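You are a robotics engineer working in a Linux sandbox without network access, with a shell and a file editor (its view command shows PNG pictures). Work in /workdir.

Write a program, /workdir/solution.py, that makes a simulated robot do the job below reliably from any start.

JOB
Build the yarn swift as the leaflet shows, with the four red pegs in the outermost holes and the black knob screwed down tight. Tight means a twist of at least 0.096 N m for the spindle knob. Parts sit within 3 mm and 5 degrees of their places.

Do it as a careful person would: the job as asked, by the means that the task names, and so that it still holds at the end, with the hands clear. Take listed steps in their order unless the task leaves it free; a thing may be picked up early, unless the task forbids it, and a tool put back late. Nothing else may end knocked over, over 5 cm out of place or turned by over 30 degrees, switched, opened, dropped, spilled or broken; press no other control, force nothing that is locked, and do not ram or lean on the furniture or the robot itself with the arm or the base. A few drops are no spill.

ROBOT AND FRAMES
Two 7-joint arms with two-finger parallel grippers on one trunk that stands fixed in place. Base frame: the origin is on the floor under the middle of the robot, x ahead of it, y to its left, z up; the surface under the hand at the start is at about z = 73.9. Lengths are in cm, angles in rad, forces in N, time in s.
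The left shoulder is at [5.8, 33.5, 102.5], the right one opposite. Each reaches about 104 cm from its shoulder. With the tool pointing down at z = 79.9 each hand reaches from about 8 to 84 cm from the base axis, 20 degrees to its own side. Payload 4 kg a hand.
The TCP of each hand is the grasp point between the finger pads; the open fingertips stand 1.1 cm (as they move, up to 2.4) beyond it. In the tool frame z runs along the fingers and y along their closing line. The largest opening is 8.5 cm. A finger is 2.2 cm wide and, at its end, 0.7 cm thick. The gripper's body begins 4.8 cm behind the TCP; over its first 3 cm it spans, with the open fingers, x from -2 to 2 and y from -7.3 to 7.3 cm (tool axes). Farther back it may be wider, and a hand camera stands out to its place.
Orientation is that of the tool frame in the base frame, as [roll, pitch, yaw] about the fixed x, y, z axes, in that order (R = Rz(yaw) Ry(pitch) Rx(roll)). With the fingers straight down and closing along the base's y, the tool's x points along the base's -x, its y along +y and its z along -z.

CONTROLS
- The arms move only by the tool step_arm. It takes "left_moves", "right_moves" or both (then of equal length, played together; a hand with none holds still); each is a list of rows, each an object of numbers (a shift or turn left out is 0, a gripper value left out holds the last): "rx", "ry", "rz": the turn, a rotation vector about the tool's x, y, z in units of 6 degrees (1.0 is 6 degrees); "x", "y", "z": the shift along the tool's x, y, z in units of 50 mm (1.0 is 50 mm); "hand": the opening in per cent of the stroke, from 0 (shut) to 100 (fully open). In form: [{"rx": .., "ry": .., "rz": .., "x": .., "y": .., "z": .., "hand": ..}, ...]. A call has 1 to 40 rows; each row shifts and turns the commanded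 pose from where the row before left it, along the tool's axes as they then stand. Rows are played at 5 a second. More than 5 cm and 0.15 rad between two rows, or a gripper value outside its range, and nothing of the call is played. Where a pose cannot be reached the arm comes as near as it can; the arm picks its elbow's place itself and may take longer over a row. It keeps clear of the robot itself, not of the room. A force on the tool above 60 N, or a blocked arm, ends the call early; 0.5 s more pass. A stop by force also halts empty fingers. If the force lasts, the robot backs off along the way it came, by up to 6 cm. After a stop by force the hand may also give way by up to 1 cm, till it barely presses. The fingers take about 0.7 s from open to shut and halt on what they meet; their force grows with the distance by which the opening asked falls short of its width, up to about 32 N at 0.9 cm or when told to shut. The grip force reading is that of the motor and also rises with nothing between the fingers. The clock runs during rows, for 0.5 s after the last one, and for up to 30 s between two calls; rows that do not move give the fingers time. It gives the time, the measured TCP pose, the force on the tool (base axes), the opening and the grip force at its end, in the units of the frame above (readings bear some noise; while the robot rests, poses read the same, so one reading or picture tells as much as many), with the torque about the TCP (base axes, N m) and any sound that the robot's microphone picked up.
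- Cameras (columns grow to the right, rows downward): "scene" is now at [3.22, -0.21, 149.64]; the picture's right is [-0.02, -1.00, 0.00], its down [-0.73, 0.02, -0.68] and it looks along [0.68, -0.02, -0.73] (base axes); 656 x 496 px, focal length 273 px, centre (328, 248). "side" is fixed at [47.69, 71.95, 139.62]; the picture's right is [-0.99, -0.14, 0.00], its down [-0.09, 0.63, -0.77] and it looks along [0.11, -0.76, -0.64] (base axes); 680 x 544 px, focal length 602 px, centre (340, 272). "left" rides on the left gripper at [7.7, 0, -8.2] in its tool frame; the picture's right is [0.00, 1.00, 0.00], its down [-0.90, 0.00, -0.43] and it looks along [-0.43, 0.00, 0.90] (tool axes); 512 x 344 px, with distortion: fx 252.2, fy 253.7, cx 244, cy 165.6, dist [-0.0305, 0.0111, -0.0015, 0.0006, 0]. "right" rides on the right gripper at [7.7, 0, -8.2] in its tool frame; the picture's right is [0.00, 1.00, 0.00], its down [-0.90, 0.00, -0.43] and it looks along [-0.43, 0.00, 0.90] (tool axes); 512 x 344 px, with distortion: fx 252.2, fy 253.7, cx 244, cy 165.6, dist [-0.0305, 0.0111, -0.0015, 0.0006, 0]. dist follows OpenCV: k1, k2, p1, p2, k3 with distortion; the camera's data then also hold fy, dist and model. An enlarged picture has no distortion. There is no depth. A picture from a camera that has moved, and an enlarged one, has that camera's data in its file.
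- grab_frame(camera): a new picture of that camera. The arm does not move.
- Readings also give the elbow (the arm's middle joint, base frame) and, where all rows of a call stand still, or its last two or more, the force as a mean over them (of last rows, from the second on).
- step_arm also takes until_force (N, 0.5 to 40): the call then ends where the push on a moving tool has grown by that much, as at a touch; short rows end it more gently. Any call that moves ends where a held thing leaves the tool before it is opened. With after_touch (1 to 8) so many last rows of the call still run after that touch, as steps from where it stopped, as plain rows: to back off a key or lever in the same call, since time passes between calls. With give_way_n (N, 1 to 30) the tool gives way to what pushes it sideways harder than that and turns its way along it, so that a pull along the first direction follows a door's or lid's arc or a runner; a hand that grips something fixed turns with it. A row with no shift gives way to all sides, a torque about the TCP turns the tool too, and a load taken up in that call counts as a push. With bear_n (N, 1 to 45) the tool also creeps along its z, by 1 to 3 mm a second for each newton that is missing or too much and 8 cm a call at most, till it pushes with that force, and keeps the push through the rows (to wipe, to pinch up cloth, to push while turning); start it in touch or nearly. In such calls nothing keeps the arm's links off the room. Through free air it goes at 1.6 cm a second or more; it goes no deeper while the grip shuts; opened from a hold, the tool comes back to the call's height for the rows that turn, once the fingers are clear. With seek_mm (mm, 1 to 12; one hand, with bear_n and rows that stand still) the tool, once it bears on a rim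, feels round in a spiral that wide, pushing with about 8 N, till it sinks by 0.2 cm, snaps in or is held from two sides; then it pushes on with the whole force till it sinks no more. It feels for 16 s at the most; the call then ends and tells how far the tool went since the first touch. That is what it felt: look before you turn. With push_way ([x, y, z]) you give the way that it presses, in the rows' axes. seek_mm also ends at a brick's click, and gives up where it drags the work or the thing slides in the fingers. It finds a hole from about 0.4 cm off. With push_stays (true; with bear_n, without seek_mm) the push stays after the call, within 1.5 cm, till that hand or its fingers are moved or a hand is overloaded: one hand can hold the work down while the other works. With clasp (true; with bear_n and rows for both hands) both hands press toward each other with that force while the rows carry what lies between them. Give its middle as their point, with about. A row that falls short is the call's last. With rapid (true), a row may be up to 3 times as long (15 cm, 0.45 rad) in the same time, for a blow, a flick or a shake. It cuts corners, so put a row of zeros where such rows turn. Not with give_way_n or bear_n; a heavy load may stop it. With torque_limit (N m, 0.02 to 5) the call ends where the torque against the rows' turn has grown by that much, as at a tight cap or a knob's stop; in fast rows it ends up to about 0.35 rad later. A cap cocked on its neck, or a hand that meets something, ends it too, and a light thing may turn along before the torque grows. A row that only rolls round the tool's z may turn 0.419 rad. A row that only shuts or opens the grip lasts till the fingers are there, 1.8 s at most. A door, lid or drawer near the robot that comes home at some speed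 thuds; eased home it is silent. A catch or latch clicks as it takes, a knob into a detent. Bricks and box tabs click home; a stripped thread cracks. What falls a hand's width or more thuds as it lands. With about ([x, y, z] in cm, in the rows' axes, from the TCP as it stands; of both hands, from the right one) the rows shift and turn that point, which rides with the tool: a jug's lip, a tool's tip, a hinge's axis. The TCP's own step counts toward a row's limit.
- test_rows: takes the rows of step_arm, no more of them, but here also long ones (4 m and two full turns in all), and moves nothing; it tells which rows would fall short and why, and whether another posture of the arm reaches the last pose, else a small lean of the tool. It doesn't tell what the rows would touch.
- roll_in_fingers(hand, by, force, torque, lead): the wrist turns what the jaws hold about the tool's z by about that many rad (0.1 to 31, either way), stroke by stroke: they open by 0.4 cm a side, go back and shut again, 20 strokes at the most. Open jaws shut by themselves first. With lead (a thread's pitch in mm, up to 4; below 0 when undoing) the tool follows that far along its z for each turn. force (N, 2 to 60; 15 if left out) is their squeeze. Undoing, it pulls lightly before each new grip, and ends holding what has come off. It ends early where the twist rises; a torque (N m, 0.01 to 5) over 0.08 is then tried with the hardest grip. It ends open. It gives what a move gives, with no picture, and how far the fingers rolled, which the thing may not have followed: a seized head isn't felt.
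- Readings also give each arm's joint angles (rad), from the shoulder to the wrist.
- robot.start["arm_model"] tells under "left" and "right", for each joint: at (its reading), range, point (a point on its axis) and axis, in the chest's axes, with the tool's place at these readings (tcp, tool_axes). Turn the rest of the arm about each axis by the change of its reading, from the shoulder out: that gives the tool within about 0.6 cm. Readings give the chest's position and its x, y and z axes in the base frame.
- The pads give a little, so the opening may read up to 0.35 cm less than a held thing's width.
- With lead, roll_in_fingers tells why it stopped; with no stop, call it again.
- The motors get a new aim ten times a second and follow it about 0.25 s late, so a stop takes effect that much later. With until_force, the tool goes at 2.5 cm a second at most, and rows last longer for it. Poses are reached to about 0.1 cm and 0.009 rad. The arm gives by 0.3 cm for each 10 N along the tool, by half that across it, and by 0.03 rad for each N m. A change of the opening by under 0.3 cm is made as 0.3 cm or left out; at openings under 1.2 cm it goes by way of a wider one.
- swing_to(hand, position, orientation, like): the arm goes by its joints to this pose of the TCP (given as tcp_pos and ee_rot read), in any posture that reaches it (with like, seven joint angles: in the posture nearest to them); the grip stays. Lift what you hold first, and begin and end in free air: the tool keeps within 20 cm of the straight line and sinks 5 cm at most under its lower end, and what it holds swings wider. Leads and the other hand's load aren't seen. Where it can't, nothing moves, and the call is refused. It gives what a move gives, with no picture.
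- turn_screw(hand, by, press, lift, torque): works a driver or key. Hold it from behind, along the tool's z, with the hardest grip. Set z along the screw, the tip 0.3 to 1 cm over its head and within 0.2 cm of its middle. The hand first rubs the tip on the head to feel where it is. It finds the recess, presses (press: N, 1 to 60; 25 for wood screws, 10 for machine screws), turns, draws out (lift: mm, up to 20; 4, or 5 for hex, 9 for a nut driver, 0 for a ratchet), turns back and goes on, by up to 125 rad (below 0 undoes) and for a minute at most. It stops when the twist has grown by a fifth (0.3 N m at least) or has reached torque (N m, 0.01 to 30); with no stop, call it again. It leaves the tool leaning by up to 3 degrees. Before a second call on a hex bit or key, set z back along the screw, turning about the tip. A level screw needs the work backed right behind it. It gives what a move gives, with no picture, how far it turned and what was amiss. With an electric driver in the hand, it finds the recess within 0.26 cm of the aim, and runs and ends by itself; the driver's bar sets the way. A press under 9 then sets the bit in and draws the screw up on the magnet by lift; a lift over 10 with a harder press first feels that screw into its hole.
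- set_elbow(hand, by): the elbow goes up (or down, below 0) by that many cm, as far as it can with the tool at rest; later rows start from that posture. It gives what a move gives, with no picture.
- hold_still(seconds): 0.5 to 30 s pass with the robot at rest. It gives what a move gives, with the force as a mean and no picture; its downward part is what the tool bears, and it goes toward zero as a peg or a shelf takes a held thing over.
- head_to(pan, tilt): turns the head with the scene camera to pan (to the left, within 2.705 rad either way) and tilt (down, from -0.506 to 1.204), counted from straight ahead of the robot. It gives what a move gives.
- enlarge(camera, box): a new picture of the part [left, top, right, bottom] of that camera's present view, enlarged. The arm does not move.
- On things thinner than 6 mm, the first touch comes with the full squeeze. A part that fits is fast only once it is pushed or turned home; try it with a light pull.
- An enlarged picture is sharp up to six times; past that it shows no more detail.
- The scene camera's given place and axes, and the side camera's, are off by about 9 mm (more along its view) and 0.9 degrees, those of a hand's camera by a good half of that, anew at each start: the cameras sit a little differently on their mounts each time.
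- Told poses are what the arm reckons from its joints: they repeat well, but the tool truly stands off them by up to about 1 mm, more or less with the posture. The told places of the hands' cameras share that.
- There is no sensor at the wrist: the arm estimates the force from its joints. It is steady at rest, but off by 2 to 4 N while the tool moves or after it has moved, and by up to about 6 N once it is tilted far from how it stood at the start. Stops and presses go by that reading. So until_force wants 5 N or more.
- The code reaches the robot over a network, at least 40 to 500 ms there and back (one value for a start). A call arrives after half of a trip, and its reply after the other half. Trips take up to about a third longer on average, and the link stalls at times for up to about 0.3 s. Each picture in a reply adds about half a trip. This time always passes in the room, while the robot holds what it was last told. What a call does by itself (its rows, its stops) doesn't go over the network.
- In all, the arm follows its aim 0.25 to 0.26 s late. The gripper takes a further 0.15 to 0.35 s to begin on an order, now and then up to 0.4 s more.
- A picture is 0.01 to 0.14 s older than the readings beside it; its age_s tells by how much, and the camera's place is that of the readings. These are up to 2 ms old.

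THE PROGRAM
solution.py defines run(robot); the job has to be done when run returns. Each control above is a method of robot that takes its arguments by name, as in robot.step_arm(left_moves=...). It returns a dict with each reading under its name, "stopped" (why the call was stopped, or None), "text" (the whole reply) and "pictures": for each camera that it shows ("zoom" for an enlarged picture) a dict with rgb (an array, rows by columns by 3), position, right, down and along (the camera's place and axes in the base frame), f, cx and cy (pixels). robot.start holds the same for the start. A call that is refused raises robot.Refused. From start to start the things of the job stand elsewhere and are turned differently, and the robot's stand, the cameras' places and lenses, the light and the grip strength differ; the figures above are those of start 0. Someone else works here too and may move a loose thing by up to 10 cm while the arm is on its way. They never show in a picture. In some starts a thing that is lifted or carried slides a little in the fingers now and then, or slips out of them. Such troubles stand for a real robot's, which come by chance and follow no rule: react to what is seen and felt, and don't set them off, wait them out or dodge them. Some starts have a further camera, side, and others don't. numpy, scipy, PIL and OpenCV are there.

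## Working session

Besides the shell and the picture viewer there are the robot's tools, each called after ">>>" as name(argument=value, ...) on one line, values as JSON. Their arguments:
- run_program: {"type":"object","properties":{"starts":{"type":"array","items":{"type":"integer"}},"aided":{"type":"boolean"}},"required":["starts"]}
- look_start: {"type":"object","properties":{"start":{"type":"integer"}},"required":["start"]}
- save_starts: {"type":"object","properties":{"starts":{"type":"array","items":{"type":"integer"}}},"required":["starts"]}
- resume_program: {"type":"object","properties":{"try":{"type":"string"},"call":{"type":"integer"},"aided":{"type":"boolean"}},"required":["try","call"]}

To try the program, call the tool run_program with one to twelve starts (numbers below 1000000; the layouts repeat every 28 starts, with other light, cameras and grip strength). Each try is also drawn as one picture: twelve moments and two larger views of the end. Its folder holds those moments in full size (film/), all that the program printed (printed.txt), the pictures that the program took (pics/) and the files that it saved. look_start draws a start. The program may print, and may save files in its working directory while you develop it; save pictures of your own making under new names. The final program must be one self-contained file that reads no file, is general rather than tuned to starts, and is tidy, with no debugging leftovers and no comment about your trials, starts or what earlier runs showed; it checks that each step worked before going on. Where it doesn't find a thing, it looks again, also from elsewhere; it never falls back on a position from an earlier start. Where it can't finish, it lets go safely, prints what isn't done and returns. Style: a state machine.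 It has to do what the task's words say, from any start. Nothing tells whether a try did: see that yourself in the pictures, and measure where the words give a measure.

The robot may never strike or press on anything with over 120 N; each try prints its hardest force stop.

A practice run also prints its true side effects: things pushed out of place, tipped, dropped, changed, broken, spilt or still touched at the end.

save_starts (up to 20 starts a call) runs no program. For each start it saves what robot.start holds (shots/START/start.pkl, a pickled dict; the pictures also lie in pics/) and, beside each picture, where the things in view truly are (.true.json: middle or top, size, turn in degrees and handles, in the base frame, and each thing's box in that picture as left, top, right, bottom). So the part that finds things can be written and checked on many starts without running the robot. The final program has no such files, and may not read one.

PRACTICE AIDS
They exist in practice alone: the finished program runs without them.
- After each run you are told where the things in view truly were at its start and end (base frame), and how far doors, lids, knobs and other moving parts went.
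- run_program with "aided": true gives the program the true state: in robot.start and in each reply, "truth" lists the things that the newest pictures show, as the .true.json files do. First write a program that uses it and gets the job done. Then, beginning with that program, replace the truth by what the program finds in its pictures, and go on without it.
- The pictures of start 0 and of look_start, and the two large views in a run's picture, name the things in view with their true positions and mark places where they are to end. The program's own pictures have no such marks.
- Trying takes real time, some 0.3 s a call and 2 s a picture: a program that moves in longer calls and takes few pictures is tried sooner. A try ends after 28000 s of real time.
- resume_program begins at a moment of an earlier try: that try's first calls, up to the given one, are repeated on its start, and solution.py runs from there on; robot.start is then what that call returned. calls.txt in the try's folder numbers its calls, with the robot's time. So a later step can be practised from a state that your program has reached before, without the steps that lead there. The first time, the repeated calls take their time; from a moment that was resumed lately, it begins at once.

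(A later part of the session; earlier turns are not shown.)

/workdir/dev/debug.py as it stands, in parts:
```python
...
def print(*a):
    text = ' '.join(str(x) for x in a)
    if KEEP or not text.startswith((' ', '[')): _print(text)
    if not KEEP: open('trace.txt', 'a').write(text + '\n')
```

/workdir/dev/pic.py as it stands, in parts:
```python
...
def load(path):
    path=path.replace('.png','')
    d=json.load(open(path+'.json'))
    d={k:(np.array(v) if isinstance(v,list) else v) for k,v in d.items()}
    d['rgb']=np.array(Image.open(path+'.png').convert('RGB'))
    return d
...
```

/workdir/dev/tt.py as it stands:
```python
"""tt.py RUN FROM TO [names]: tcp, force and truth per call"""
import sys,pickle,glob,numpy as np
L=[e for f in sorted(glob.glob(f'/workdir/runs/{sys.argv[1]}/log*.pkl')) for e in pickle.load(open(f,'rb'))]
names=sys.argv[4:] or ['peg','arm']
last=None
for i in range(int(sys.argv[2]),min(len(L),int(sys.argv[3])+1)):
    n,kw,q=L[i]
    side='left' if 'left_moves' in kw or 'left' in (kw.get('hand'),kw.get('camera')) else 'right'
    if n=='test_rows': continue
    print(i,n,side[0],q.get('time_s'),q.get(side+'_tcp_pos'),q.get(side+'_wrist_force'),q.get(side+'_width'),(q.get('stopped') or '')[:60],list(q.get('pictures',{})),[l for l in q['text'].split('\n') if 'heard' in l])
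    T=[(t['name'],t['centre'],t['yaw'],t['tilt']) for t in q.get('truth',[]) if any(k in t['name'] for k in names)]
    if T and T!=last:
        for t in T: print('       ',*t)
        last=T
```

>>> run_program(starts=[1,2,4,5,6,8,10,11,15,16,18,19], aided=true)

```text
start 1: the program ran to its end; ended at 1097 s after 831 calls; force stops 0; side effects: none; picture: runs/024_start1/film.png
truly, at the start (base frame, cm): swift foot middle [67.3, -11.6, 78.8], turned -98.0 degrees; bearing collar middle [64.5, -33.8, 76.0], turned -43.0 degrees; pale swift arm middle [53.0, 9.9, 76.1], turned 81.0 degrees; dark swift arm middle [52.9, -28.6, 76.1], turned -98.0 degrees; red swift peg middle [69.8, 23.1, 79.8], turned -98.0 degrees; red swift peg middle [75.6, 22.3, 79.8], turned -98.0 degrees; red swift peg middle [69.1, 17.3, 79.8], turned -98.0 degrees; red swift peg middle [74.8, 16.6, 79.8], turned -98.0 degrees; spindle knob middle [59.8, -44.3, 76.7], turned -79.0 degrees; green project tray middle [61.4, -10.8, 75.7], turned -98.0 degrees
truly, at the end (base frame, cm): swift foot middle [62.1, 2.7, 78.8], turned -88.0 degrees; bearing collar middle [62.1, 2.7, 78.3], turned 146.0 degrees; pale swift arm middle [53.0, 9.9, 76.1], turned 81.0 degrees; dark swift arm middle [52.9, -28.6, 76.1], turned -98.0 degrees; red swift peg middle [69.8, 23.1, 79.8], turned -98.0 degrees; red swift peg middle [75.6, 22.3, 79.8], turned -98.0 degrees; red swift peg middle [69.1, 17.3, 79.8], turned -98.0 degrees; red swift peg middle [74.8, 16.6, 79.8], turned -98.0 degrees; spindle knob middle [59.8, -44.3, 76.7], turned -79.0 degrees
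line_up: the left hand finds no place to watch from
line_up: the left hand finds no place to watch from
line_up: the left hand finds no place to watch from
line_up: the left hand finds no place to watch from
line_up: the left hand finds no place to watch from
line_up: the left hand finds no place to watch from
line_up: the left hand finds no place to watch from
line_up: the left hand finds no place to watch from
line_up: the left hand finds no place to watch from
line_up: the left hand finds no place to watch from
line_up: the left hand finds no place to watch from
line_up: the left hand finds no place to watch from
line_up: the left hand finds no place to watch from
line_up: the left hand finds no place to watch from
line_up: the left hand finds no place to watch from
line_up: the left hand finds no place to watch from
Not done: seating the collar, seating the pale, seating the dark, seating the knob, seating the peg 1, seating the peg 2, seating the peg 3, seating the peg 4, tightening the knob

start 2: the program ran to its end; ended at 887 s after 464 calls; force stops 0; side effects: wj peg1 is still touched; picture: runs/024_start2/film.png
truly, at the start (base frame, cm): swift foot middle [65.1, -15.0, 78.9], turned -95.0 degrees; bearing collar middle [63.6, -41.2, 76.1], turned -52.0 degrees; pale swift arm middle [48.2, 0.0, 76.2], turned -95.0 degrees; dark swift arm middle [51.4, -32.8, 76.2], turned -95.0 degrees; red swift peg middle [66.3, 20.1, 79.9], turned -95.0 degrees; red swift peg middle [72.2, 19.6, 79.9], turned -95.0 degrees; red swift peg middle [65.8, 14.3, 79.9], turned -95.0 degrees; red swift peg middle [71.6, 13.8, 79.9], turned -95.0 degrees; spindle knob middle [59.1, -50.0, 76.8], turned 87.0 degrees; green project tray middle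 [59.2, -14.4, 75.8], turned -95.0 degrees
truly, at the end (base frame, cm): swift foot middle [59.3, 0.8, 78.9], turned -95.0 degrees; bearing collar middle [59.3, 0.8, 78.4], turned -13.0 degrees; pale swift arm middle [59.3, 0.7, 80.1], turned -171.0 degrees; dark swift arm middle [59.3, 0.8, 80.1], turned -81.0 degrees; red swift peg middle [78.5, 3.9, 84.3], turned -96.0 degrees; red swift peg middle [72.2, 19.6, 79.9], turned -95.0 degrees; red swift peg middle [65.8, 14.3, 79.9], turned -95.0 degrees; red swift peg middle [71.6, 13.8, 79.9], turned -95.0 degrees; spindle knob middle [59.3, 0.8, 82.6], turned -88.0 degrees; green project tray middle [59.2, -14.4, 75.8], turned -95.0 degrees; swift leaflet middle [99.4, -19.7, 87.8], turned -103.0 degrees; small yellow t-shirt middle [112.2, 25.5, 77.9], its own corners (two of the hem, then the upper outer ends) [[104.2, 25.8, 74.9], [111.5, 26.0, 74.9], [116.1, 15.3, 74.8], [107.4, 33.7, 74.8]], the middle of its top edge [120.3, 22.5, 75.2], 21% lying open
FIRST collar THROWN
cycles 0 calls 140
FIRST pale THROWN
cycles 0 calls 209
FIRST dark THROWN
cycles 0 calls 279
FIRST knob THROWN
cycles 0 calls 346
FIRST peg 2 ok
Traceback (most recent call last):
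  File "solution.py", line 1937, in run
    B.run()
    ~~~~~^^
  File "solution.py", line 1379, in run
    state = getattr(self, state.name.lower())()
  File "solution.py", line 1990, in seat
    F = REC.log[-1][2][arm.side + '_wrist_force']
        ~~~~~~~~~~~~~~^^^^^^^^^^^^^^^^^^^^^^^^^^^
KeyError: 'left_wrist_force'

start 4: the program ran to its end; ended at 965 s after 495 calls; force stops 0; side effects: wj peg3 is still touched; picture: runs/024_start4/film.png
truly, at the start (base frame, cm): swift foot middle [62.0, -11.8, 78.2], turned -93.0 degrees; bearing collar middle [58.3, -34.3, 75.5], turned 38.0 degrees; pale swift arm middle [45.4, 7.6, 75.6], turned -93.0 degrees; dark swift arm middle [49.1, -29.3, 75.6], turned -93.0 degrees; red swift peg middle [61.8, 22.1, 79.1], turned -93.0 degrees; red swift peg middle [67.4, 21.8, 79.1], turned -93.0 degrees; red swift peg middle [61.5, 16.5, 79.1], turned -93.0 degrees; red swift peg middle [67.1, 16.2, 79.1], turned -93.0 degrees; spindle knob middle [53.4, -46.6, 76.1], turned -179.0 degrees; green project tray middle [56.0, -11.4, 75.1], turned -93.0 degrees
truly, at the end (base frame, cm): swift foot middle [55.5, 0.8, 78.2], turned -100.0 degrees; bearing collar middle [55.5, 0.8, 77.7], turned 73.0 degrees; pale swift arm middle [55.5, 0.7, 79.3], turned -80.0 degrees; dark swift arm middle [55.5, 0.7, 79.3], turned -170.0 degrees; red swift peg middle [61.8, 22.1, 79.1], turned -93.0 degrees; red swift peg middle [67.4, 21.8, 79.1], turned -93.0 degrees; red swift peg middle [58.7, -17.9, 83.2], turned -94.0 degrees; red swift peg middle [67.1, 16.2, 79.1], turned -93.0 degrees; spindle knob middle [55.5, 0.8, 81.7], turned -170.0 degrees; green project tray middle [56.0, -11.4, 75.1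], turned -93.0 degrees; swift leaflet middle [100.3, -10.1, 86.5], turned -86.0 degrees
FIRST collar THROWN
cycles 0 calls 137
FIRST pale THROWN
cycles 0 calls 217
FIRST dark THROWN
cycles 0 calls 287
fetch: the knob is not in the hand
FIRST knob THROWN
cycles 0 calls 376
FIRST peg 1 ok
Traceback (most recent call last):
  File "solution.py", line 1937, in run
    B.run()
    ~~~~~^^
  File "solution.py", line 1379, in run
    state = getattr(self, state.name.lower())()
  File "solution.py", line 1990, in seat
    F = REC.log[-1][2][arm.side + '_wrist_force']
        ~~~~~~~~~~~~~~^^^^^^^^^^^^^^^^^^^^^^^^^^^
KeyError: 'right_wrist_force'

start 5: the program ran to its end; ended at 717 s after 456 calls; force stops 0; side effects: wj peg1 is still touched; picture: runs/024_start5/film.png
truly, at the start (base frame, cm): swift foot middle [64.7, -5.7, 78.3], turned -96.0 degrees; bearing collar middle [55.9, -27.8, 75.4], turned 155.0 degrees; pale swift arm middle [48.6, 15.4, 75.5], turned -96.0 degrees; dark swift arm middle [50.5, -23.4, 75.5], turned -96.0 degrees; red swift peg middle [66.5, 29.8, 79.3], turned -96.0 degrees; red swift peg middle [72.4, 29.1, 79.3], turned -96.0 degrees; red swift peg middle [65.8, 23.9, 79.3], turned -96.0 degrees; red swift peg middle [71.7, 23.3, 79.3], turned -96.0 degrees; spindle knob middle [57.6, -42.3, 76.1], turned 30.0 degrees; green project tray middle [58.7, -5.0, 75.1], turned -96.0 degrees
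truly, at the end (base frame, cm): swift foot middle [59.0, 7.3, 78.3], turned -107.0 degrees; bearing collar middle [59.0, 7.3, 77.8], turned -152.0 degrees; pale swift arm middle [59.0, 7.3, 79.5], turned -71.0 degrees; dark swift arm middle [58.9, 7.2, 79.4], turned -161.0 degrees; red swift peg middle [65.3, -11.3, 83.6], turned -97.0 degrees; red swift peg middle [72.4, 29.1, 79.3], turned -96.0 degrees; red swift peg middle [65.8, 23.9, 79.3], turned -96.0 degrees; red swift peg middle [71.7, 23.3, 79.3], turned -96.0 degrees; spindle knob middle [59.0, 7.3, 82.0], turned -50.0 degrees; green project tray middle [58.7, -5.0, 75.1], turned -96.0 degrees; swift leaflet middle [99.1, -17.0, 87.0], turned -111.0 degrees
FIRST collar THROWN
cycles 0 calls 137
FIRST pale THROWN
cycles 0 calls 207
FIRST dark THROWN
cycles 0 calls 277
FIRST knob THROWN
cycles 0 calls 343
FIRST peg 1 ok
Traceback (most recent call last):
  File "solution.py", line 1937, in run
    B.run()
    ~~~~~^^
  File "solution.py", line 1379, in run
    state = getattr(self, state.name.lower())()
  File "solution.py", line 1990, in seat
    F = REC.log[-1][2][arm.side + '_wrist_force']
        ~~~~~~~~~~~~~~^^^^^^^^^^^^^^^^^^^^^^^^^^^
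KeyError: 'left_wrist_force'

start 6: the program ran to its end; ended at 597 s after 432 calls; force stops 0; side effects: wj peg3 is still touched; picture: runs/024_start6/film.png
truly, at the start (base frame, cm): swift foot middle [60.5, 17.3, 77.7], turned -87.0 degrees; bearing collar middle [64.7, -6.7, 74.9], turned 17.0 degrees; pale swift arm middle [41.4, 35.1, 75.0], turned -87.0 degrees; dark swift arm middle [49.6, -2.1, 75.0], turned -87.0 degrees; red swift peg middle [56.4, 51.9, 78.6], turned -87.0 degrees; red swift peg middle [62.2, 52.2, 78.6], turned -87.0 degrees; red swift peg middle [56.7, 46.1, 78.6], turned -87.0 degrees; red swift peg middle [62.5, 46.4, 78.6], turned -87.0 degrees; spindle knob middle [65.3, -12.8, 75.6], turned -110.0 degrees; green project tray middle [54.5, 17.0, 74.5], turned -87.0 degrees
truly, at the end (base frame, cm): swift foot middle [60.5, 17.4, 77.7], turned -97.0 degrees; bearing collar middle [60.5, 17.4, 77.2], turned 8.0 degrees; pale swift arm middle [60.5, 17.4, 78.8], turned -50.0 degrees; dark swift arm middle [60.5, 17.4, 78.8], turned 40.0 degrees; red swift peg middle [56.4, 51.9, 78.6], turned -87.0 degrees; red swift peg middle [62.2, 52.2, 78.6], turned -87.0 degrees; red swift peg middle [73.0, 2.5, 82.6], turned -149.0 degrees; red swift peg middle [62.5, 46.4, 78.6], turned -87.0 degrees; spindle knob middle [60.5, 17.4, 81.3], turned 170.0 degrees; swift leaflet middle [95.0, 12.6, 86.7], turned -70.0 degrees; green project tray middle [54.5, 17.0, 74.5], turned -87.0 degrees; green towel middle [107.7, -23.7, 75.7], its own corners [[101.1, -27.6, 73.8], [105.4, -34.5, 73.8], [117.2, -35.2, 76.8], [119.5, -7.3, 71.8]], 33% lying open
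FIRST collar THROWN
cycles 0 calls 111
FIRST pale THROWN
cycles 0 calls 179
FIRST dark THROWN
cycles 0 calls 246
FIRST knob THROWN
cycles 0 calls 315
FIRST peg 1 ok
Traceback (most recent call last):
  File "solution.py", line 1937, in run
    B.run()
    ~~~~~^^
  File "solution.py", line 1379, in run
    state = getattr(self, state.name.lower())()
  File "solution.py", line 1990, in seat
    F = REC.log[-1][2][arm.side + '_wrist_force']
        ~~~~~~~~~~~~~~^^^^^^^^^^^^^^^^^^^^^^^^^^^
KeyError: 'left_wrist_force'

start 8: the program ran to its end; ended at 986 s after 935 calls; force stops 0; side effects: none; picture: runs/024_start8/film.png
truly, at the start (base frame, cm): swift foot middle [61.1, -3.0, 78.4], turned -90.0 degrees; bearing collar middle [64.6, -30.4, 75.7], turned 114.0 degrees; pale swift arm middle [43.6, 15.1, 75.8], turned -90.0 degrees; dark swift arm middle [49.2, -21.0, 75.8], turned -90.0 degrees; red swift peg middle [59.0, 30.3, 79.4], turned -90.0 degrees; red swift peg middle [64.5, 30.3, 79.4], turned -90.0 degrees; red swift peg middle [58.9, 24.8, 79.4], turned -90.0 degrees; red swift peg middle [64.5, 24.7, 79.4], turned -90.0 degrees; spindle knob middle [60.3, -35.8, 76.4], turned 81.0 degrees; green project tray middle [55.1, -3.0, 75.4], turned -90.0 degrees
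truly, at the end (base frame, cm): swift foot middle [61.1, -3.0, 78.4], turned -90.0 degrees; bearing collar middle [61.1, -3.1, 78.0], turned 169.0 degrees; pale swift arm middle [61.1, -3.0, 79.5], turned -50.0 degrees; dark swift arm middle [61.1, -3.1, 79.5], turned -140.0 degrees; red swift peg middle [59.0, 30.3, 79.4], turned -90.0 degrees; red swift peg middle [64.5, 30.3, 79.4], turned -90.0 degrees; red swift peg middle [58.9, 24.8, 79.4], turned -90.0 degrees; red swift peg middle [64.5, 24.7, 79.4], turned -90.0 degrees; spindle knob middle [60.3, -35.8, 76.4], turned 81.0 degrees
fetch: the collar is not in the hand
line_up: the left hand finds no place to watch from
line_up: the left hand finds no place to watch from
line_up: the left hand finds no place to watch from
line_up: the left hand finds no place to watch from
line_up: the left hand finds no place to watch from
FIRST collar THROWN
cycles 0 calls 364
FIRST pale THROWN
cycles 0 calls 436
FIRST dark THROWN
cycles 0 calls 514
verify: the left hand finds no place to watch from
line_up: the left hand finds no place to watch from
line_up: the left hand finds no place to watch from
line_up: the left hand finds no place to watch from
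line_up: the left hand finds no place to watch from
line_up: the left hand finds no place to watch from
line_up: the left hand finds no place to watch from
line_up: the left hand finds no place to watch from
line_up: the left hand finds no place to watch from
line_up: the left hand finds no place to watch from
Not done: seating the dark, seating the knob, seating the peg 1, seating the peg 2, seating the peg 3, seating the peg 4, tightening the knob

start 10: the program ran to its end; ended at 668 s after 471 calls; force stops 0; side effects: wj peg1 is still touched; picture: runs/024_start10/film.png
truly, at the start (base frame, cm): swift foot middle [70.5, -3.6, 78.0], turned -94.0 degrees; bearing collar middle [66.3, -39.3, 75.3], turned -164.0 degrees; pale swift arm middle [54.3, 15.9, 75.4], turned -94.0 degrees; dark swift arm middle [57.4, -20.8, 75.4], turned -94.0 degrees; red swift peg middle [70.8, 30.0, 78.9], turned -94.0 degrees; red swift peg middle [76.4, 29.6, 78.9], turned -94.0 degrees; red swift peg middle [70.4, 24.4, 78.9], turned -94.0 degrees; red swift peg middle [75.9, 24.0, 78.9], turned -94.0 degrees; spindle knob middle [72.4, -34.9, 75.9], turned 28.0 degrees; green project tray middle [64.5, -3.1, 75.0], turned -94.0 degrees
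truly, at the end (base frame, cm): swift foot middle [64.3, 9.0, 78.0], turned -104.0 degrees; bearing collar middle [64.3, 9.0, 77.5], turned -124.0 degrees; pale swift arm middle [64.3, 8.9, 79.1], turned -85.0 degrees; dark swift arm middle [64.3, 8.9, 79.1], turned -175.0 degrees; red swift peg middle [65.9, -9.7, 82.8], turned -94.0 degrees; red swift peg middle [76.4, 29.6, 78.9], turned -94.0 degrees; red swift peg middle [70.4, 24.4, 78.9], turned -94.0 degrees; red swift peg middle [75.9, 24.0, 78.9], turned -94.0 degrees; spindle knob middle [64.3, 9.0, 81.5], turned 64.0 degrees; green project tray middle [64.5, -3.1, 75.0], turned -94.0 degrees; swift leaflet middle [107.1, -8.9, 86.5], turned -81.0 degrees
FIRST collar THROWN
cycles 0 calls 141
FIRST pale THROWN
cycles 0 calls 212
FIRST dark THROWN
cycles 0 calls 282
FIRST knob THROWN
cycles 0 calls 350
FIRST peg 1 ok
Traceback (most recent call last):
  File "solution.py", line 1937, in run
    B.run()
    ~~~~~^^
  File "solution.py", line 1379, in run
    state = getattr(self, state.name.lower())()
  File "solution.py", line 1990, in seat
    F = REC.log[-1][2][arm.side + '_wrist_force']
        ~~~~~~~~~~~~~~^^^^^^^^^^^^^^^^^^^^^^^^^^^
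KeyError: 'left_wrist_force'

start 11: the program ran to its end; ended at 1490 s after 1013 calls; force stops 0; side effects: none; picture: runs/024_start11/film.png
truly, at the start (base frame, cm): swift foot middle [63.3, -0.1, 77.3], turned -87.0 degrees; bearing collar middle [63.9, -23.8, 74.6], turned -167.0 degrees; pale swift arm middle [44.5, 17.1, 74.7], turned -87.0 degrees; dark swift arm middle [52.6, -19.0, 74.7], turned -87.0 degrees; red swift peg middle [59.0, 33.5, 78.2], turned -87.0 degrees; red swift peg middle [64.6, 33.8, 78.2], turned -87.0 degrees; red swift peg middle [59.4, 27.9, 78.2], turned -87.0 degrees; red swift peg middle [65.0, 28.2, 78.2], turned -87.0 degrees; spindle knob middle [69.3, -38.4, 75.2], turned -3.0 degrees; green project tray middle [57.3, -0.4, 74.2], turned -87.0 degrees
truly, at the end (base frame, cm): swift foot middle [63.4, 0.1, 77.3], turned -104.0 degrees; bearing collar middle [63.3, 0.1, 76.8], turned -145.0 degrees; pale swift arm middle [63.4, 0.1, 78.4], turned -57.0 degrees; dark swift arm middle [63.3, 0.1, 78.4], turned -147.0 degrees; red swift peg middle [59.0, 33.5, 78.2], turned -87.0 degrees; red swift peg middle [64.6, 33.8, 78.2], turned -87.0 degrees; red swift peg middle [65.5, -12.4, 74.7], turned 50.0 degrees; red swift peg middle [65.0, 28.2, 78.2], turned -87.0 degrees; spindle knob middle [63.4, 0.1, 80.8], turned 7.0 degrees
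fetch: the collar is not in the hand
line_up: the left hand finds no place to watch from
FIRST collar THROWN
cycles 0 calls 182
FIRST pale THROWN
cycles 0 calls 265
FIRST dark THROWN
cycles 0 calls 343
line_up: the left hand finds no place to watch from
FIRST knob THROWN
cycles 0 calls 470
tighten: the left hand finds no place to watch from
tighten: the left hand finds no place to watch from
line_up: the left hand finds no place to watch from
line_up: the left hand finds no place to watch from
line_up: the left hand finds no place to watch from
line_up: the left hand finds no place to watch from
line_up: the left hand finds no place to watch from
line_up: the left hand finds no place to watch from
line_up: the left hand finds no place to watch from
line_up: the left hand finds no place to watch from
line_up: the left hand finds no place to watch from
line_up: the left hand finds no place to watch from
line_up: the left hand finds no place to watch from
Not done: seating the peg 1, seating the peg 2, seating the peg 3, seating the peg 4

start 15: the program ran to its end; ended at 725 s after 453 calls; force stops 0; side effects: wj peg1 is still touched; picture: runs/024_start15/film.png
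truly, at the start (base frame, cm): swift foot middle [70.6, 18.6, 78.0], turned -77.0 degrees; bearing collar middle [80.9, -9.3, 75.3], turned -178.0 degrees; pale swift arm middle [49.1, 32.7, 75.4], turned -77.0 degrees; dark swift arm middle [63.1, -2.1, 75.4], turned -77.0 degrees; red swift peg middle [60.9, 51.4, 79.0], turned -77.0 degrees; red swift peg middle [66.5, 52.7, 79.0], turned -77.0 degrees; red swift peg middle [62.2, 45.8, 79.0], turned -77.0 degrees; red swift peg middle [67.7, 47.1, 79.0], turned -77.0 degrees; spindle knob middle [72.5, -17.4, 76.0], turned 130.0 degrees
truly, at the end (base frame, cm): swift foot middle [70.6, 18.7, 78.0], turned -85.0 degrees; bearing collar middle [70.6, 18.7, 77.6], turned -125.0 degrees; pale swift arm middle [70.6, 18.6, 79.2], turned -40.0 degrees; dark swift arm middle [70.6, 18.7, 79.1], turned 50.0 degrees; red swift peg middle [85.2, 6.5, 83.2], turned -87.0 degrees; red swift peg middle [66.5, 52.7, 79.0], turned -77.0 degrees; red swift peg middle [62.2, 45.8, 79.0], turned -77.0 degrees; red swift peg middle [67.7, 47.1, 79.0], turned -77.0 degrees; spindle knob middle [70.6, 18.7, 81.6], turned -14.0 degrees; green project tray middle [64.7, 17.2, 75.0], turned -77.0 degrees; swift leaflet middle [105.6, 28.7, 86.2], turned -78.0 degrees; green towel middle [121.8, -17.2, 76.1], its own corners [[115.7, -21.7, 74.2], [120.7, -28.1, 74.2], [132.5, -27.6, 77.3], [131.7, 0.4, 72.3]], 33% lying open
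FIRST collar THROWN
cycles 0 calls 104
line_up: the pale is not in the hand
FIRST pale THROWN
cycles 0 calls 199
FIRST dark THROWN
cycles 0 calls 269
FIRST knob THROWN
cycles 0 calls 338
FIRST peg 1 ok
Traceback (most recent call last):
  File "solution.py", line 1937, in run
    B.run()
    ~~~~~^^
  File "solution.py", line 1379, in run
    state = getattr(self, state.name.lower())()
  File "solution.py", line 1990, in seat
    F = REC.log[-1][2][arm.side + '_wrist_force']
        ~~~~~~~~~~~~~~^^^^^^^^^^^^^^^^^^^^^^^^^^^
KeyError: 'left_wrist_force'

start 16: the program ran to its end; ended at 785 s after 463 calls; force stops 0; side effects: wj peg1 is still touched; picture: runs/024_start16/film.png
truly, at the start (base frame, cm): swift foot middle [63.0, 18.8, 78.3], turned -75.0 degrees; bearing collar middle [66.8, -16.5, 75.5], turned 149.0 degrees; pale swift arm middle [40.2, 32.8, 75.6], turned -75.0 degrees; dark swift arm middle [56.2, -3.0, 75.6], turned -75.0 degrees; red swift peg middle [51.8, 52.9, 79.4], turned -75.0 degrees; red swift peg middle [57.6, 54.4, 79.4], turned -75.0 degrees; red swift peg middle [53.3, 47.1, 79.4], turned -75.0 degrees; red swift peg middle [59.1, 48.7, 79.4], turned -75.0 degrees; spindle knob middle [71.6, -3.2, 76.2], turned 150.0 degrees; green project tray middle [57.2, 17.3, 75.1], turned -75.0 degrees
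truly, at the end (base frame, cm): swift foot middle [63.1, 18.9, 78.3], turned -88.0 degrees; bearing collar middle [63.1, 18.9, 77.9], turned -162.0 degrees; pale swift arm middle [63.1, 18.8, 79.5], turned -42.0 degrees; dark swift arm middle [63.1, 18.8, 79.5], turned 48.0 degrees; red swift peg middle [77.9, 5.5, 83.7], turned -75.0 degrees; red swift peg middle [57.6, 54.4, 79.4], turned -75.0 degrees; red swift peg middle [53.3, 47.1, 79.4], turned -75.0 degrees; red swift peg middle [59.1, 48.7, 79.4], turned -75.0 degrees; spindle knob middle [63.1, 18.9, 82.1], turned -163.0 degrees; swift leaflet middle [98.6, 14.1, 86.6], turned -75.0 degrees; green project tray middle [57.2, 17.3, 75.1], turned -75.0 degrees; green towel middle [115.6, -13.8, 76.2], its own corners [[109.6, -18.7, 74.4], [114.9, -24.8, 74.4], [126.8, -23.7, 77.4], [124.7, 4.2, 72.4]], 33% lying open
fetch: the collar is not in the hand
FIRST collar THROWN
cycles 0 calls 132
FIRST pale THROWN
cycles 0 calls 204
FIRST dark THROWN
cycles 0 calls 274
FIRST knob THROWN
cycles 0 calls 342
FIRST peg 1 ok
Traceback (most recent call last):
  File "solution.py", line 1937, in run
    B.run()
    ~~~~~^^
  File "solution.py", line 1379, in run
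    state = getattr(self, state.name.lower())()
  File "solution.py", line 1990, in seat
    F = REC.log[-1][2][arm.side + '_wrist_force']
        ~~~~~~~~~~~~~~^^^^^^^^^^^^^^^^^^^^^^^^^^^
KeyError: 'left_wrist_force'

start 18: the program ran to its end; ended at 740 s after 460 calls; force stops 0; side effects: wj peg1 is still touched; picture: runs/024_start18/film.png
truly, at the start (base frame, cm): swift foot middle [70.7, 16.8, 77.3], turned -78.0 degrees; bearing collar middle [77.2, -4.8, 74.6], turned -54.0 degrees; pale swift arm middle [49.1, 31.2, 74.7], turned -78.0 degrees; dark swift arm middle [63.0, -4.0, 74.7], turned -78.0 degrees; red swift peg middle [61.2, 50.0, 78.3], turned -78.0 degrees; red swift peg middle [66.8, 51.2, 78.3], turned -78.0 degrees; red swift peg middle [62.4, 44.4, 78.3], turned -78.0 degrees; red swift peg middle [68.0, 45.6, 78.3], turned -78.0 degrees; spindle knob middle [80.7, -11.5, 75.2], turned -160.0 degrees; green project tray middle [64.8, 15.5, 74.2], turned -78.0 degrees
truly, at the end (base frame, cm): swift foot middle [70.7, 16.8, 77.3], turned -78.0 degrees; bearing collar middle [70.7, 16.8, 76.9], turned -55.0 degrees; pale swift arm middle [70.6, 16.8, 78.5], turned -35.0 degrees; dark swift arm middle [70.7, 16.8, 78.5], turned 55.0 degrees; red swift peg middle [86.3, 5.9, 82.6], turned -79.0 degrees; red swift peg middle [66.8, 51.2, 78.3], turned -78.0 degrees; red swift peg middle [62.4, 44.3, 78.3], turned -78.0 degrees; red swift peg middle [68.0, 45.6, 78.3], turned -78.0 degrees; spindle knob middle [70.7, 16.8, 80.9], turned -125.0 degrees; green project tray middle [64.8, 15.5, 74.2], turned -78.0 degrees; swift leaflet middle [106.1, 29.9, 86.2], turned -83.0 degrees; green towel middle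 [121.7, -17.7, 75.4], its own corners [[115.7, -22.3, 73.5], [120.7, -28.7, 73.5], [132.6, -28.0, 76.5], [131.5, -0.1, 71.5]], 33% lying open
FIRST collar THROWN
cycles 0 calls 109
FIRST pale THROWN
cycles 0 calls 182
FIRST dark THROWN
cycles 0 calls 252
FIRST knob THROWN
cycles 0 calls 322
FIRST peg 1 ok
Traceback (most recent call last):
  File "solution.py", line 1937, in run
    B.run()
    ~~~~~^^
  File "solution.py", line 1379, in run
    state = getattr(self, state.name.lower())()
  File "solution.py", line 1990, in seat
    F = REC.log[-1][2][arm.side + '_wrist_force']
        ~~~~~~~~~~~~~~^^^^^^^^^^^^^^^^^^^^^^^^^^^
KeyError: 'left_wrist_force'

start 19: the program ran to its end; ended at 681 s after 468 calls; force stops 0; side effects: wj peg1 is still touched; picture: runs/024_start19/film.png
truly, at the start (base frame, cm): swift foot middle [71.6, 10.6, 79.0], turned -81.0 degrees; bearing collar middle [80.5, -22.4, 76.1], turned -111.0 degrees; pale swift arm middle [50.5, 26.6, 76.2], turned -81.0 degrees; dark swift arm middle [62.8, -10.2, 76.2], turned -81.0 degrees; red swift peg middle [63.9, 45.2, 80.0], turned -81.0 degrees; red swift peg middle [69.8, 46.1, 80.0], turned -81.0 degrees; red swift peg middle [64.9, 39.4, 80.0], turned -81.0 degrees; red swift peg middle [70.7, 40.3, 80.0], turned -81.0 degrees; spindle knob middle [58.3, -14.4, 76.8], turned 78.0 degrees
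truly, at the end (base frame, cm): swift foot middle [62.9, 21.4, 79.0], turned -87.0 degrees; bearing collar middle [62.8, 21.4, 78.5], turned -69.0 degrees; pale swift arm middle [63.0, 21.3, 80.2], turned -54.0 degrees; dark swift arm middle [62.9, 21.4, 80.1], turned 36.0 degrees; red swift peg middle [74.5, 5.3, 84.3], turned -80.0 degrees; red swift peg middle [69.8, 46.1, 80.0], turned -81.0 degrees; red swift peg middle [64.9, 39.4, 80.0], turned -81.0 degrees; red swift peg middle [70.7, 40.3, 80.0], turned -81.0 degrees; spindle knob middle [62.9, 21.4, 82.7], turned 62.0 degrees; green project tray middle [65.7, 9.7, 75.8], turned -81.0 degrees; swift leaflet middle [108.6, 22.6, 87.1], turned -74.0 degrees
FIRST collar THROWN
cycles 0 calls 142
FIRST pale THROWN
cycles 0 calls 212
FIRST dark THROWN
cycles 0 calls 282
FIRST knob THROWN
cycles 0 calls 352
FIRST peg 1 ok
Traceback (most recent call last):
  File "solution.py", line 1937, in run
    B.run()
    ~~~~~^^
  File "solution.py", line 1379, in run
    state = getattr(self, state.name.lower())()
  File "solution.py", line 1990, in seat
    F = REC.log[-1][2][arm.side + '_wrist_force']
        ~~~~~~~~~~~~~~^^^^^^^^^^^^^^^^^^^^^^^^^^^
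KeyError: 'left_wrist_force'
```

```bash
cd /workdir; grep -n -B22 -m1 "no place" runs/024_start1/trace.txt | cut -c1-200; for s in 8 11 16 4; do echo == $s; grep -B7 -A1 -m1 "is not in the hand" runs/024_start$s/trace.txt | cut -c1-220; done
```

```text
24-   placing [62.06  2.71 80.63] h-33 l0
25-   [70] step_arm t=122.1 stopped in row 5 (right hand): the force on the tool changed by as much as was asked; the  [] [62.06, 2.67, 80.75] [-0.4, -0.8, -5.5] 0.76
26-   [75] #36 sight r foot q0.99 moved [-0.02  0.02 -0.03] err [-0.04 -0.01  0.06] tilt 0.2/0
27-[75] t=127.0 SURVEY foot right spot [62.07  2.7  75.25] axis [0. 0. 1.]
28-[87] t=135.0 CHOOSE foot right spot [62.07  2.7  75.25] axis [0. 0. 1.]
29-[88] t=135.0 FETCH collar right
30-   grasp right [ 64.46 -33.83  77.82] h-19 l0
31-   [93] #46 sight r collar q0.95 moved [-0.06  0.05 -0.08] err [-0.1   0.02 -0.07] tilt 0.0/0
32-[95] t=155.3 LINE_UP collar right
33-   placing [62.12  2.72 80.2 ] h-3 l0
34-   [101] test_rows: left hand would fall short: row 3, 4 (row 3: joint 6, 7 at its end (1 is at the shoulder); short by 5.4 cm and 0.227 rad; another 
35-   [102] test_rows: left hand would fall short: row 3, 4 (row 3: joint 6, 7 at its end (1 is at the shoulder); short by 2.9 cm and 0.175 rad; another 
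36-   [103] test_rows: left hand would fall short: row 3, 4 (row 3: joint 6, 7 at its end (1 is at the shoulder); short by 5.5 cm and 0.192 rad; another 
37-   [104] test_rows: left hand would fall short: row 3, 4 (row 3: joint 6, 7 at its end (1 is at the shoulder); short by 3.1 cm and 0.157 rad; another 
38-   [105] test_rows: left hand would fall short: row 3, 4 (row 3: joint 6, 7 at its end (1 is at the shoulder); short by 0.8 cm and 0.052 rad; another 
39-   [106] test_rows: left hand would fall short: row 2, 3 (row 2: joint 6, 7 at its end (1 is at the shoulder); short by 0.8 cm and 0.035 rad; another 
40-   [107] test_rows: left hand would fall short: row 3, 4 (row 3: joint 6, 7 at its end (1 is at the shoulder); short by 1.5 cm and 0.087 rad; another 
41-   [108] test_rows: left hand would fall short: row 3, 4 (row 3: joint 6, 7 at its end (1 is at the shoulder); short by 5.9 cm and 0.175 rad; another 
42-   [109] test_rows: left hand would fall short: row 4 (row 4: joint 6, 7 at its end (1 is at the shoulder); short by 3.7 cm and 0.384 rad; another pos
43-   [110] test_rows: left hand would fall short: row 3 (row 3: joint 6, 7 at its end (1 is at the shoulder); short by 10.2 cm and 0.489 rad; another po
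44-   [111] test_rows: left hand would fall short: row 3, 4 (row 3: joint 6, 7 at its end (1 is at the shoulder); short by 0.5 cm and 0.035 rad; another 
45-   [112] test_rows: left hand would fall short: row 4 (row 4: joint 6, 7 at its end (1 is at the shoulder); short by 2.9 cm and 0.297 rad; another pos
46:line_up: the left hand finds no place to watch from
== 8
   [54] #32 identify s peg q0.76 moved [-0.7  -0.44 -0.19] err [ 0.26  0.08 -0.32] tilt 0.0/0
   [55] #33 identify s peg q0.73 moved [-0.28 -0.23 -0.2 ] err [ 0.3   0.   -0.33] tilt 0.0/0
   [56] #34 identify s peg q0.74 moved [-0.56 -0.38 -0.19] err [ 0.22  0.08 -0.32] tilt 0.0/0
[56] t=72.6 CHOOSE foot left
[57] t=72.6 FETCH collar left
   grasp right [ 64.6  -30.5   77.59] h-13 l0
   [62] #35 sight r collar q0.94 moved [-0.04  0.07 -0.1 ] err [-0.04 -0.02 -0.04] tilt 0.0/0
fetch: the collar is not in the hand
[64] t=92.4 RECOVER collar right
== 11
   [54] #32 identify s peg q0.78 moved [-0.45 -0.42 -0.33] err [ 0.35  0.17 -0.37] tilt 0.0/0
   [55] #33 identify s peg q0.81 moved [-0.39 -0.31 -0.36] err [ 0.25  0.1  -0.4 ] tilt 0.0/0
   [56] #34 identify s peg q0.76 moved [-0.48 -0.35 -0.28] err [ 0.28  0.13 -0.32] tilt 0.0/0
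[56] t=79.9 CHOOSE foot left
[57] t=79.9 FETCH collar left
   grasp right [ 64.01 -23.86  76.43] h-19 l0
   [62] #35 sight r collar q0.93 moved [-0.15  0.09 -0.11] err [-0.04  0.03 -0.1 ] tilt 0.0/0
fetch: the collar is not in the hand
[64] t=106.2 RECOVER collar right
== 16
   [56] #33 identify s peg q0.81 moved [ 0.14  0.14 -0.06] err [ 0.2   0.   -0.25] tilt 0.0/0
   [57] #34 identify s peg q0.79 moved [-0.06 -0.11 -0.08] err [ 0.16  0.1  -0.28] tilt 0.0/0
   [58] #35 identify s peg q0.82 moved [ 0.18  0.17 -0.15] err [ 0.29  0.13 -0.34] tilt 0.0/0
[58] t=81.9 CHOOSE foot left
[59] t=81.9 FETCH collar left
   grasp right [ 66.32 -16.36  77.35] h-36 l-15
   [65] #36 sight r collar q0.94 moved [-0.04  0.03 -0.12] err [-0.04 -0.   -0.19] tilt 0.0/0
fetch: the collar is not in the hand
[67] t=106.7 RECOVER collar right
== 4
   => height over seat -0.04
[292] t=441.2 SURVEY dark right
   [299] #111 sighting s pale q0.99 moved [ 0.03 -0.12  0.01] err [ 0.   -0.07  0.1 ] tilt 0.1/0 dyaw -0.2
[304] t=456.4 CHOOSE dark right
[305] t=456.4 FETCH knob right
   grasp right [ 53.3  -46.59  78.48] h-4 l0
   [311] #117 sight r knob q0.91 moved [0.02 0.02 0.01] err [-0.08  0.03  0.14] tilt 0.0/0
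fetch: the knob is not in the hand
[313] t=478.9 RECOVER knob right
```

```bash
cd /workdir && cut -c1-150 dev/prof.txt | head -36
```

```text
         58998574 function calls (58982929 primitive calls) in 199.871 seconds

   Ordered by: cumulative time
   List reduced from 2370 to 22 due to restriction <22>

   ncalls  tottime  percall  cumtime  percall filename:lineno(function)
    399/1    0.005    0.000  200.000  200.000 {built-in method builtins.exec}
        1    0.000    0.000  199.106  199.106 /workdir/dev/_all.py:1264(push)
      666    0.006    0.000  198.398    0.298 /workdir/dev/_all.py:1241(transfers)
        5    0.000    0.000  198.083   39.617 /workdir/dev/_all.py:1257(stopover)
      666    0.684    0.001  196.206    0.295 /workdir/dev/_all.py:1011(transfers)
    93/92    0.000    0.000  193.654    2.105 {built-in method builtins.next}
        5    0.004    0.001  193.653   38.731 /workdir/dev/_all.py:1261(<genexpr>)
   422060    0.745    0.000  154.772    0.000 /workdir/dev/_all.py:969(strain)
      312    0.001    0.000  149.354    0.479 /workdir/dev/_all.py:1250(way)
   142915    4.320    0.000  133.928    0.001 /workdir/dev/_all.py:672(room)
   143635   53.634    0.000  128.449    0.001 /workdir/dev/_all.py:666(beside)
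  2383336   70.342    0.000   70.342    0.000 {method 'reduce' of 'numpy.ufunc' objects}
    38383    0.030    0.000   43.823    0.001 /workdir/dev/_all.py:79(cheapest)
    38550    0.147    0.000   43.795    0.001 {built-in method builtins.sorted}
     9780    0.033    0.000   43.771    0.004 /workdir/dev/_all.py:1005(placings)
    46126    0.050    0.000   43.616    0.001 /workdir/dev/_all.py:1009(<genexpr>)
   116244    0.067    0.000   43.567    0.000 /workdir/dev/_all.py:1008(<genexpr>)
   903159    0.754    0.000   42.844    0.000 /workdir/dev/_all.py:62(length)
   528012    0.322    0.000   35.838    0.000 /workdir/dev/_all.py:1015(<genexpr>)
   500079    6.639    0.000   35.516    0.000 /workdir/dev/_all.py:980(grasp)
   143635    0.103    0.000   33.947    0.000 {method 'sum' of 'numpy.ndarray' objects}
```

```bash
cd /workdir && python3 dev/tt.py 024_start8 60 66 collar | cut -c1-160; python3 dev/tt.py 024_start11 62 65 collar| cut -c1-160;  python3 dev/tt.py 024_start16 65 68 collar| cut -c1-160; python3 dev/tt.py 024_start4 311 314 knob| cut -c1-160; grep -A12 -m1 "is not in the hand" runs/024_start8/trace.txt | cut -c1-160
```

```text
60 step_arm r 86.0 [64.61, -30.44, 84.66] [0.2, -0.7, 0.1] 4.65  [] []
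        bearing collar [64.6, -30.4, 75.7] 114.0 0
61 enlarge r None None None None  ['zoom'] []
62 enlarge r None None None None  ['zoom'] []
63 step_arm r 91.0 [64.71, -30.45, 78.01] [-3.3, -0.3, 8.9] 4.65  [] []
        bearing collar [66.2, -25.6, 75.7] 114.0 0
64 step_arm r 92.4 [64.61, -30.44, 77.6] [-0.4, 0.6, -0.2] 0.0  [] []
        bearing collar [66.1, -25.6, 75.7] 126.0 0
65 hold_still r 94.5 [64.62, -30.44, 77.61] [-0.4, 0.6, -0.2] 0.0  [] []
66 step_arm r 95.9 [64.62, -30.44, 77.61] [-0.4, 0.5, -0.2] 4.22  [] []
62 enlarge r None None None None  ['zoom'] []
        bearing collar [63.9, -23.8, 74.6] -167.0 0
63 step_arm r 104.5 [63.93, -23.74, 76.5] [-0.7, 1.0, 0.6] 4.74  [] []
        bearing collar [69.6, -28.8, 74.6] -178.0 0
64 step_arm r 106.2 [63.93, -23.74, 76.51] [-0.7, 1.0, 0.6] 0.0  [] []
65 hold_still r 108.5 [63.93, -23.74, 76.51] [-0.7, 1.0, 0.6] 0.0  [] []
65 enlarge r None None None None  ['zoom'] []
        bearing collar [66.8, -16.5, 75.5] 149.0 0
66 step_arm r 105.2 [66.36, -16.36, 77.28] [-3.1, -2.1, -1.0] 4.93  [] []
        bearing collar [76.0, -13.7, 75.5] 150.0 0
67 step_arm r 106.7 [66.36, -16.36, 77.29] [-3.1, -2.1, -1.0] 0.0  [] []
68 hold_still r 108.9 [66.36, -16.36, 77.29] [-3.0, -2.1, -1.0] 0.0  [] []
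311 enlarge r None None None None  ['zoom'] []
        spindle knob [53.4, -46.6, 76.1] -179.0 0
312 step_arm r 477.2 [53.34, -46.61, 78.49] [0.2, -1.5, -0.8] 4.6  [] []
        spindle knob [62.5, -45.7, 76.1] -178.0 0
313 step_arm r 478.9 [53.35, -46.61, 78.5] [0.2, -1.5, -0.7] 0.0  [] []
314 hold_still r 481.4 [53.35, -46.61, 78.5] [0.2, -1.5, -0.7] 0.0  [] []
fetch: the collar is not in the hand
[64] t=92.4 RECOVER collar right
[66] t=95.9 SURVEY collar right
   [78] #44 identify s collar q0.92 moved [-0.56 -0.03 -0.33] err [ 0.32 -0.12 -0.27] tilt 0.0/0
[78] t=101.8 CHOOSE collar right
[79] t=101.8 FETCH collar right
   grasp right [ 66.13 -25.61  77.59] h-17 l0
   [85] #45 sight r collar q0.93 moved [-0.07  0.08 -0.07] err [-0.04  0.07 -0.01] tilt 0.0/0
[87] t=119.2 LINE_UP collar right
   placing [61.15 -3.07 79.83] h-39 l0
   [92] test_rows: left hand would fall short: row 4, 5 (row 4: joint 6, 7 at its end (1 is at the shoulder); short by 10.1 cm and 0.227 rad; another
   [93] test_rows: left hand would fall short: row 4, 5 (row 4: joint 6, 7 at its end (1 is at the shoulder); short by 11.0 cm and 0.192 rad; another
   [94] test_rows: left hand would fall short: row 3, 4 (row 3: joint 6, 7 at its end (1 is at the shoulder); short by 6.9 cm and 0.192 rad; another 
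```

```bash
cd /workdir && python3 - <<'E'
import pickle,numpy as np
s=pickle.load(open('shots/0/start.pkl','rb'))
m=s['arm_model']
for side in ('left','right'):
    print(side, {k:v for k,v in m[side].items() if k!='joints'} if isinstance(m[side],dict) else type(m[side]))
    for j in m[side].get('joints',[]): print('  ',j)
print([k for k in m])
L=pickle.load(open('runs/024_start1/log00.pkl','rb'))
print(L[101][2]['text'][:700]); print(L[110][2]['text'][:700])
print(L[100][2]['left_joint angles'],L[100][2]['left_elbow'])
E
for s in 2 4 5 6 8 10 11 15 16 18 19; do echo $s $(grep -c "test_rows:" runs/024_start$s/trace.txt) $(grep "watcher .* cm" runs/024_start$s/trace.txt | sed 's/watcher//; s/ cm, /@/; s/ deg//' | tr -d ' ' | tr '\n' ' '); done
```

```text
left {'at': [-0.29531, 0.49323, -0.91054, 1.36415, 0.38502, 1.46747, 2.54661], 'range': [[-3.05433, 3.05433], [-2.19911, 2.19911], [-3.05433, 3.05433], [0.03491, 2.53073], [-3.05433, 3.05433], [-2.04204, 2.04204], [-3.05433, 3.05433]], 'point': [[6.0, 33.0, -12.84], [5.84, 33.51, 0.0], [15.19, 37.02, 18.53], [24.41, 39.42, 37.3], [41.27, 27.3, 35.38], [49.98, 21.38, 34.28], [49.97, 21.36, 17.54]], 'axis': [[0.0, 0.0, -1.0], [-0.291, 0.9567, 0.0], [0.453, 0.1378, 0.8808], [0.4871, 0.7893, -0.374], [0.8238, -0.5574, -0.1035], [0.5604, 0.8282, -0.0004], [-0.0004, -0.0002, -1.0]], 'slides': [False, False, False, False, False, False, False], 'tcp': [49.96, 21.36, 3.33], 'tool_axes': [[-1.0, -0.0001, 0.0004], [-0.0001, 1.0, -0.0002], [-0.0004, -0.0002, -1.0]]}
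right {'at': [-0.01902, 0.32655, -0.65258, 1.48597, 0.19984, 1.39469, 2.49879], 'range': [[-3.05433, 3.05433], [-2.19911, 2.19911], [-3.05433, 3.05433], [0.03491, 2.53073], [-3.05433, 3.05433], [-2.04204, 2.04204], [-3.05433, 3.05433]], 'point': [[6.0, -33.0, -12.84], [5.99, -33.54, 0.0], [12.72, -34.3, 19.93], [19.11, -33.92, 39.98], [35.19, -21.11, 36.48], [43.53, -14.84, 34.64], [43.55, -14.82, 17.89]], 'axis': [[0.0, 0.0, 1.0], [0.0191, 0.9998, 0.0], [-0.3207, 0.0061, -0.9472], [-0.5599, 0.8054, 0.1948], [-0.7884, -0.5901, 0.1737], [-0.5993, 0.8005, -0.0006], [-0.0016, -0.0004, 1.0]], 'slides': [False, False, False, False, False, False, False], 'tcp': [43.57, -14.82, 3.69], 'tool_axes': [[-1.0, 0.0001, -0.0016], [0.0001, 1.0, 0.0004], [0.0016, 0.0004, -1.0]]}
['left', 'right']
left hand would fall short: row 3, 4 (row 3: joint 6, 7 at its end (1 is at the shoulder); short by 5.4 cm and 0.227 rad; another posture of the arm reaches the last pose)
left hand would fall short: row 3 (row 3: joint 6, 7 at its end (1 is at the shoulder); short by 10.2 cm and 0.489 rad; another posture of the arm reaches the last pose)
[0.586, 0.325, 1.721, 1.824, 2.815, -1.379, -2.283] [18.4, 26.29, 142.2]
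2 0 38@-10 38@-10 38@5 38@5 53@-25 53@-25 38@-10 38@-10 38@12 38@20
4 0 38@-10 38@-10 53@-15 53@-15 38@-5 38@-5 38@-10 38@-10 38@14 38@-30
5 0 38@-10 38@-10 53@-15 53@-15 38@4 38@5 38@-10 38@-10 38@16 38@10
6 4 38@20 38@20 38@35 38@35 38@-25 38@-25 38@20 38@20 38@6 38@0
8 188 38@10 38@10 45@20 45@20 68@-1
10 0 38@-10 38@-10 53@-15 53@-15 38@-5 38@-4 38@-10 38@-9 38@12 38@10
11 215 67@0 67@0 45@15 45@15 67@-5 67@-5 38@10 38@10 38@10
15 0 38@0 38@0 38@26 38@25 53@45 53@45 38@20 38@20 38@3 38@0
16 0 38@-0 38@-0 38@25 38@25 38@-45 38@-45 38@10 38@10 38@4 38@-0
18 0 38@10 38@10 38@25 38@25 38@-54 38@-55 38@0 38@-0 38@4 38@-10
19 0 38@-0 38@0 60@-20 60@-20 38@-30 38@-30 38@30 38@29 38@1 38@9
```

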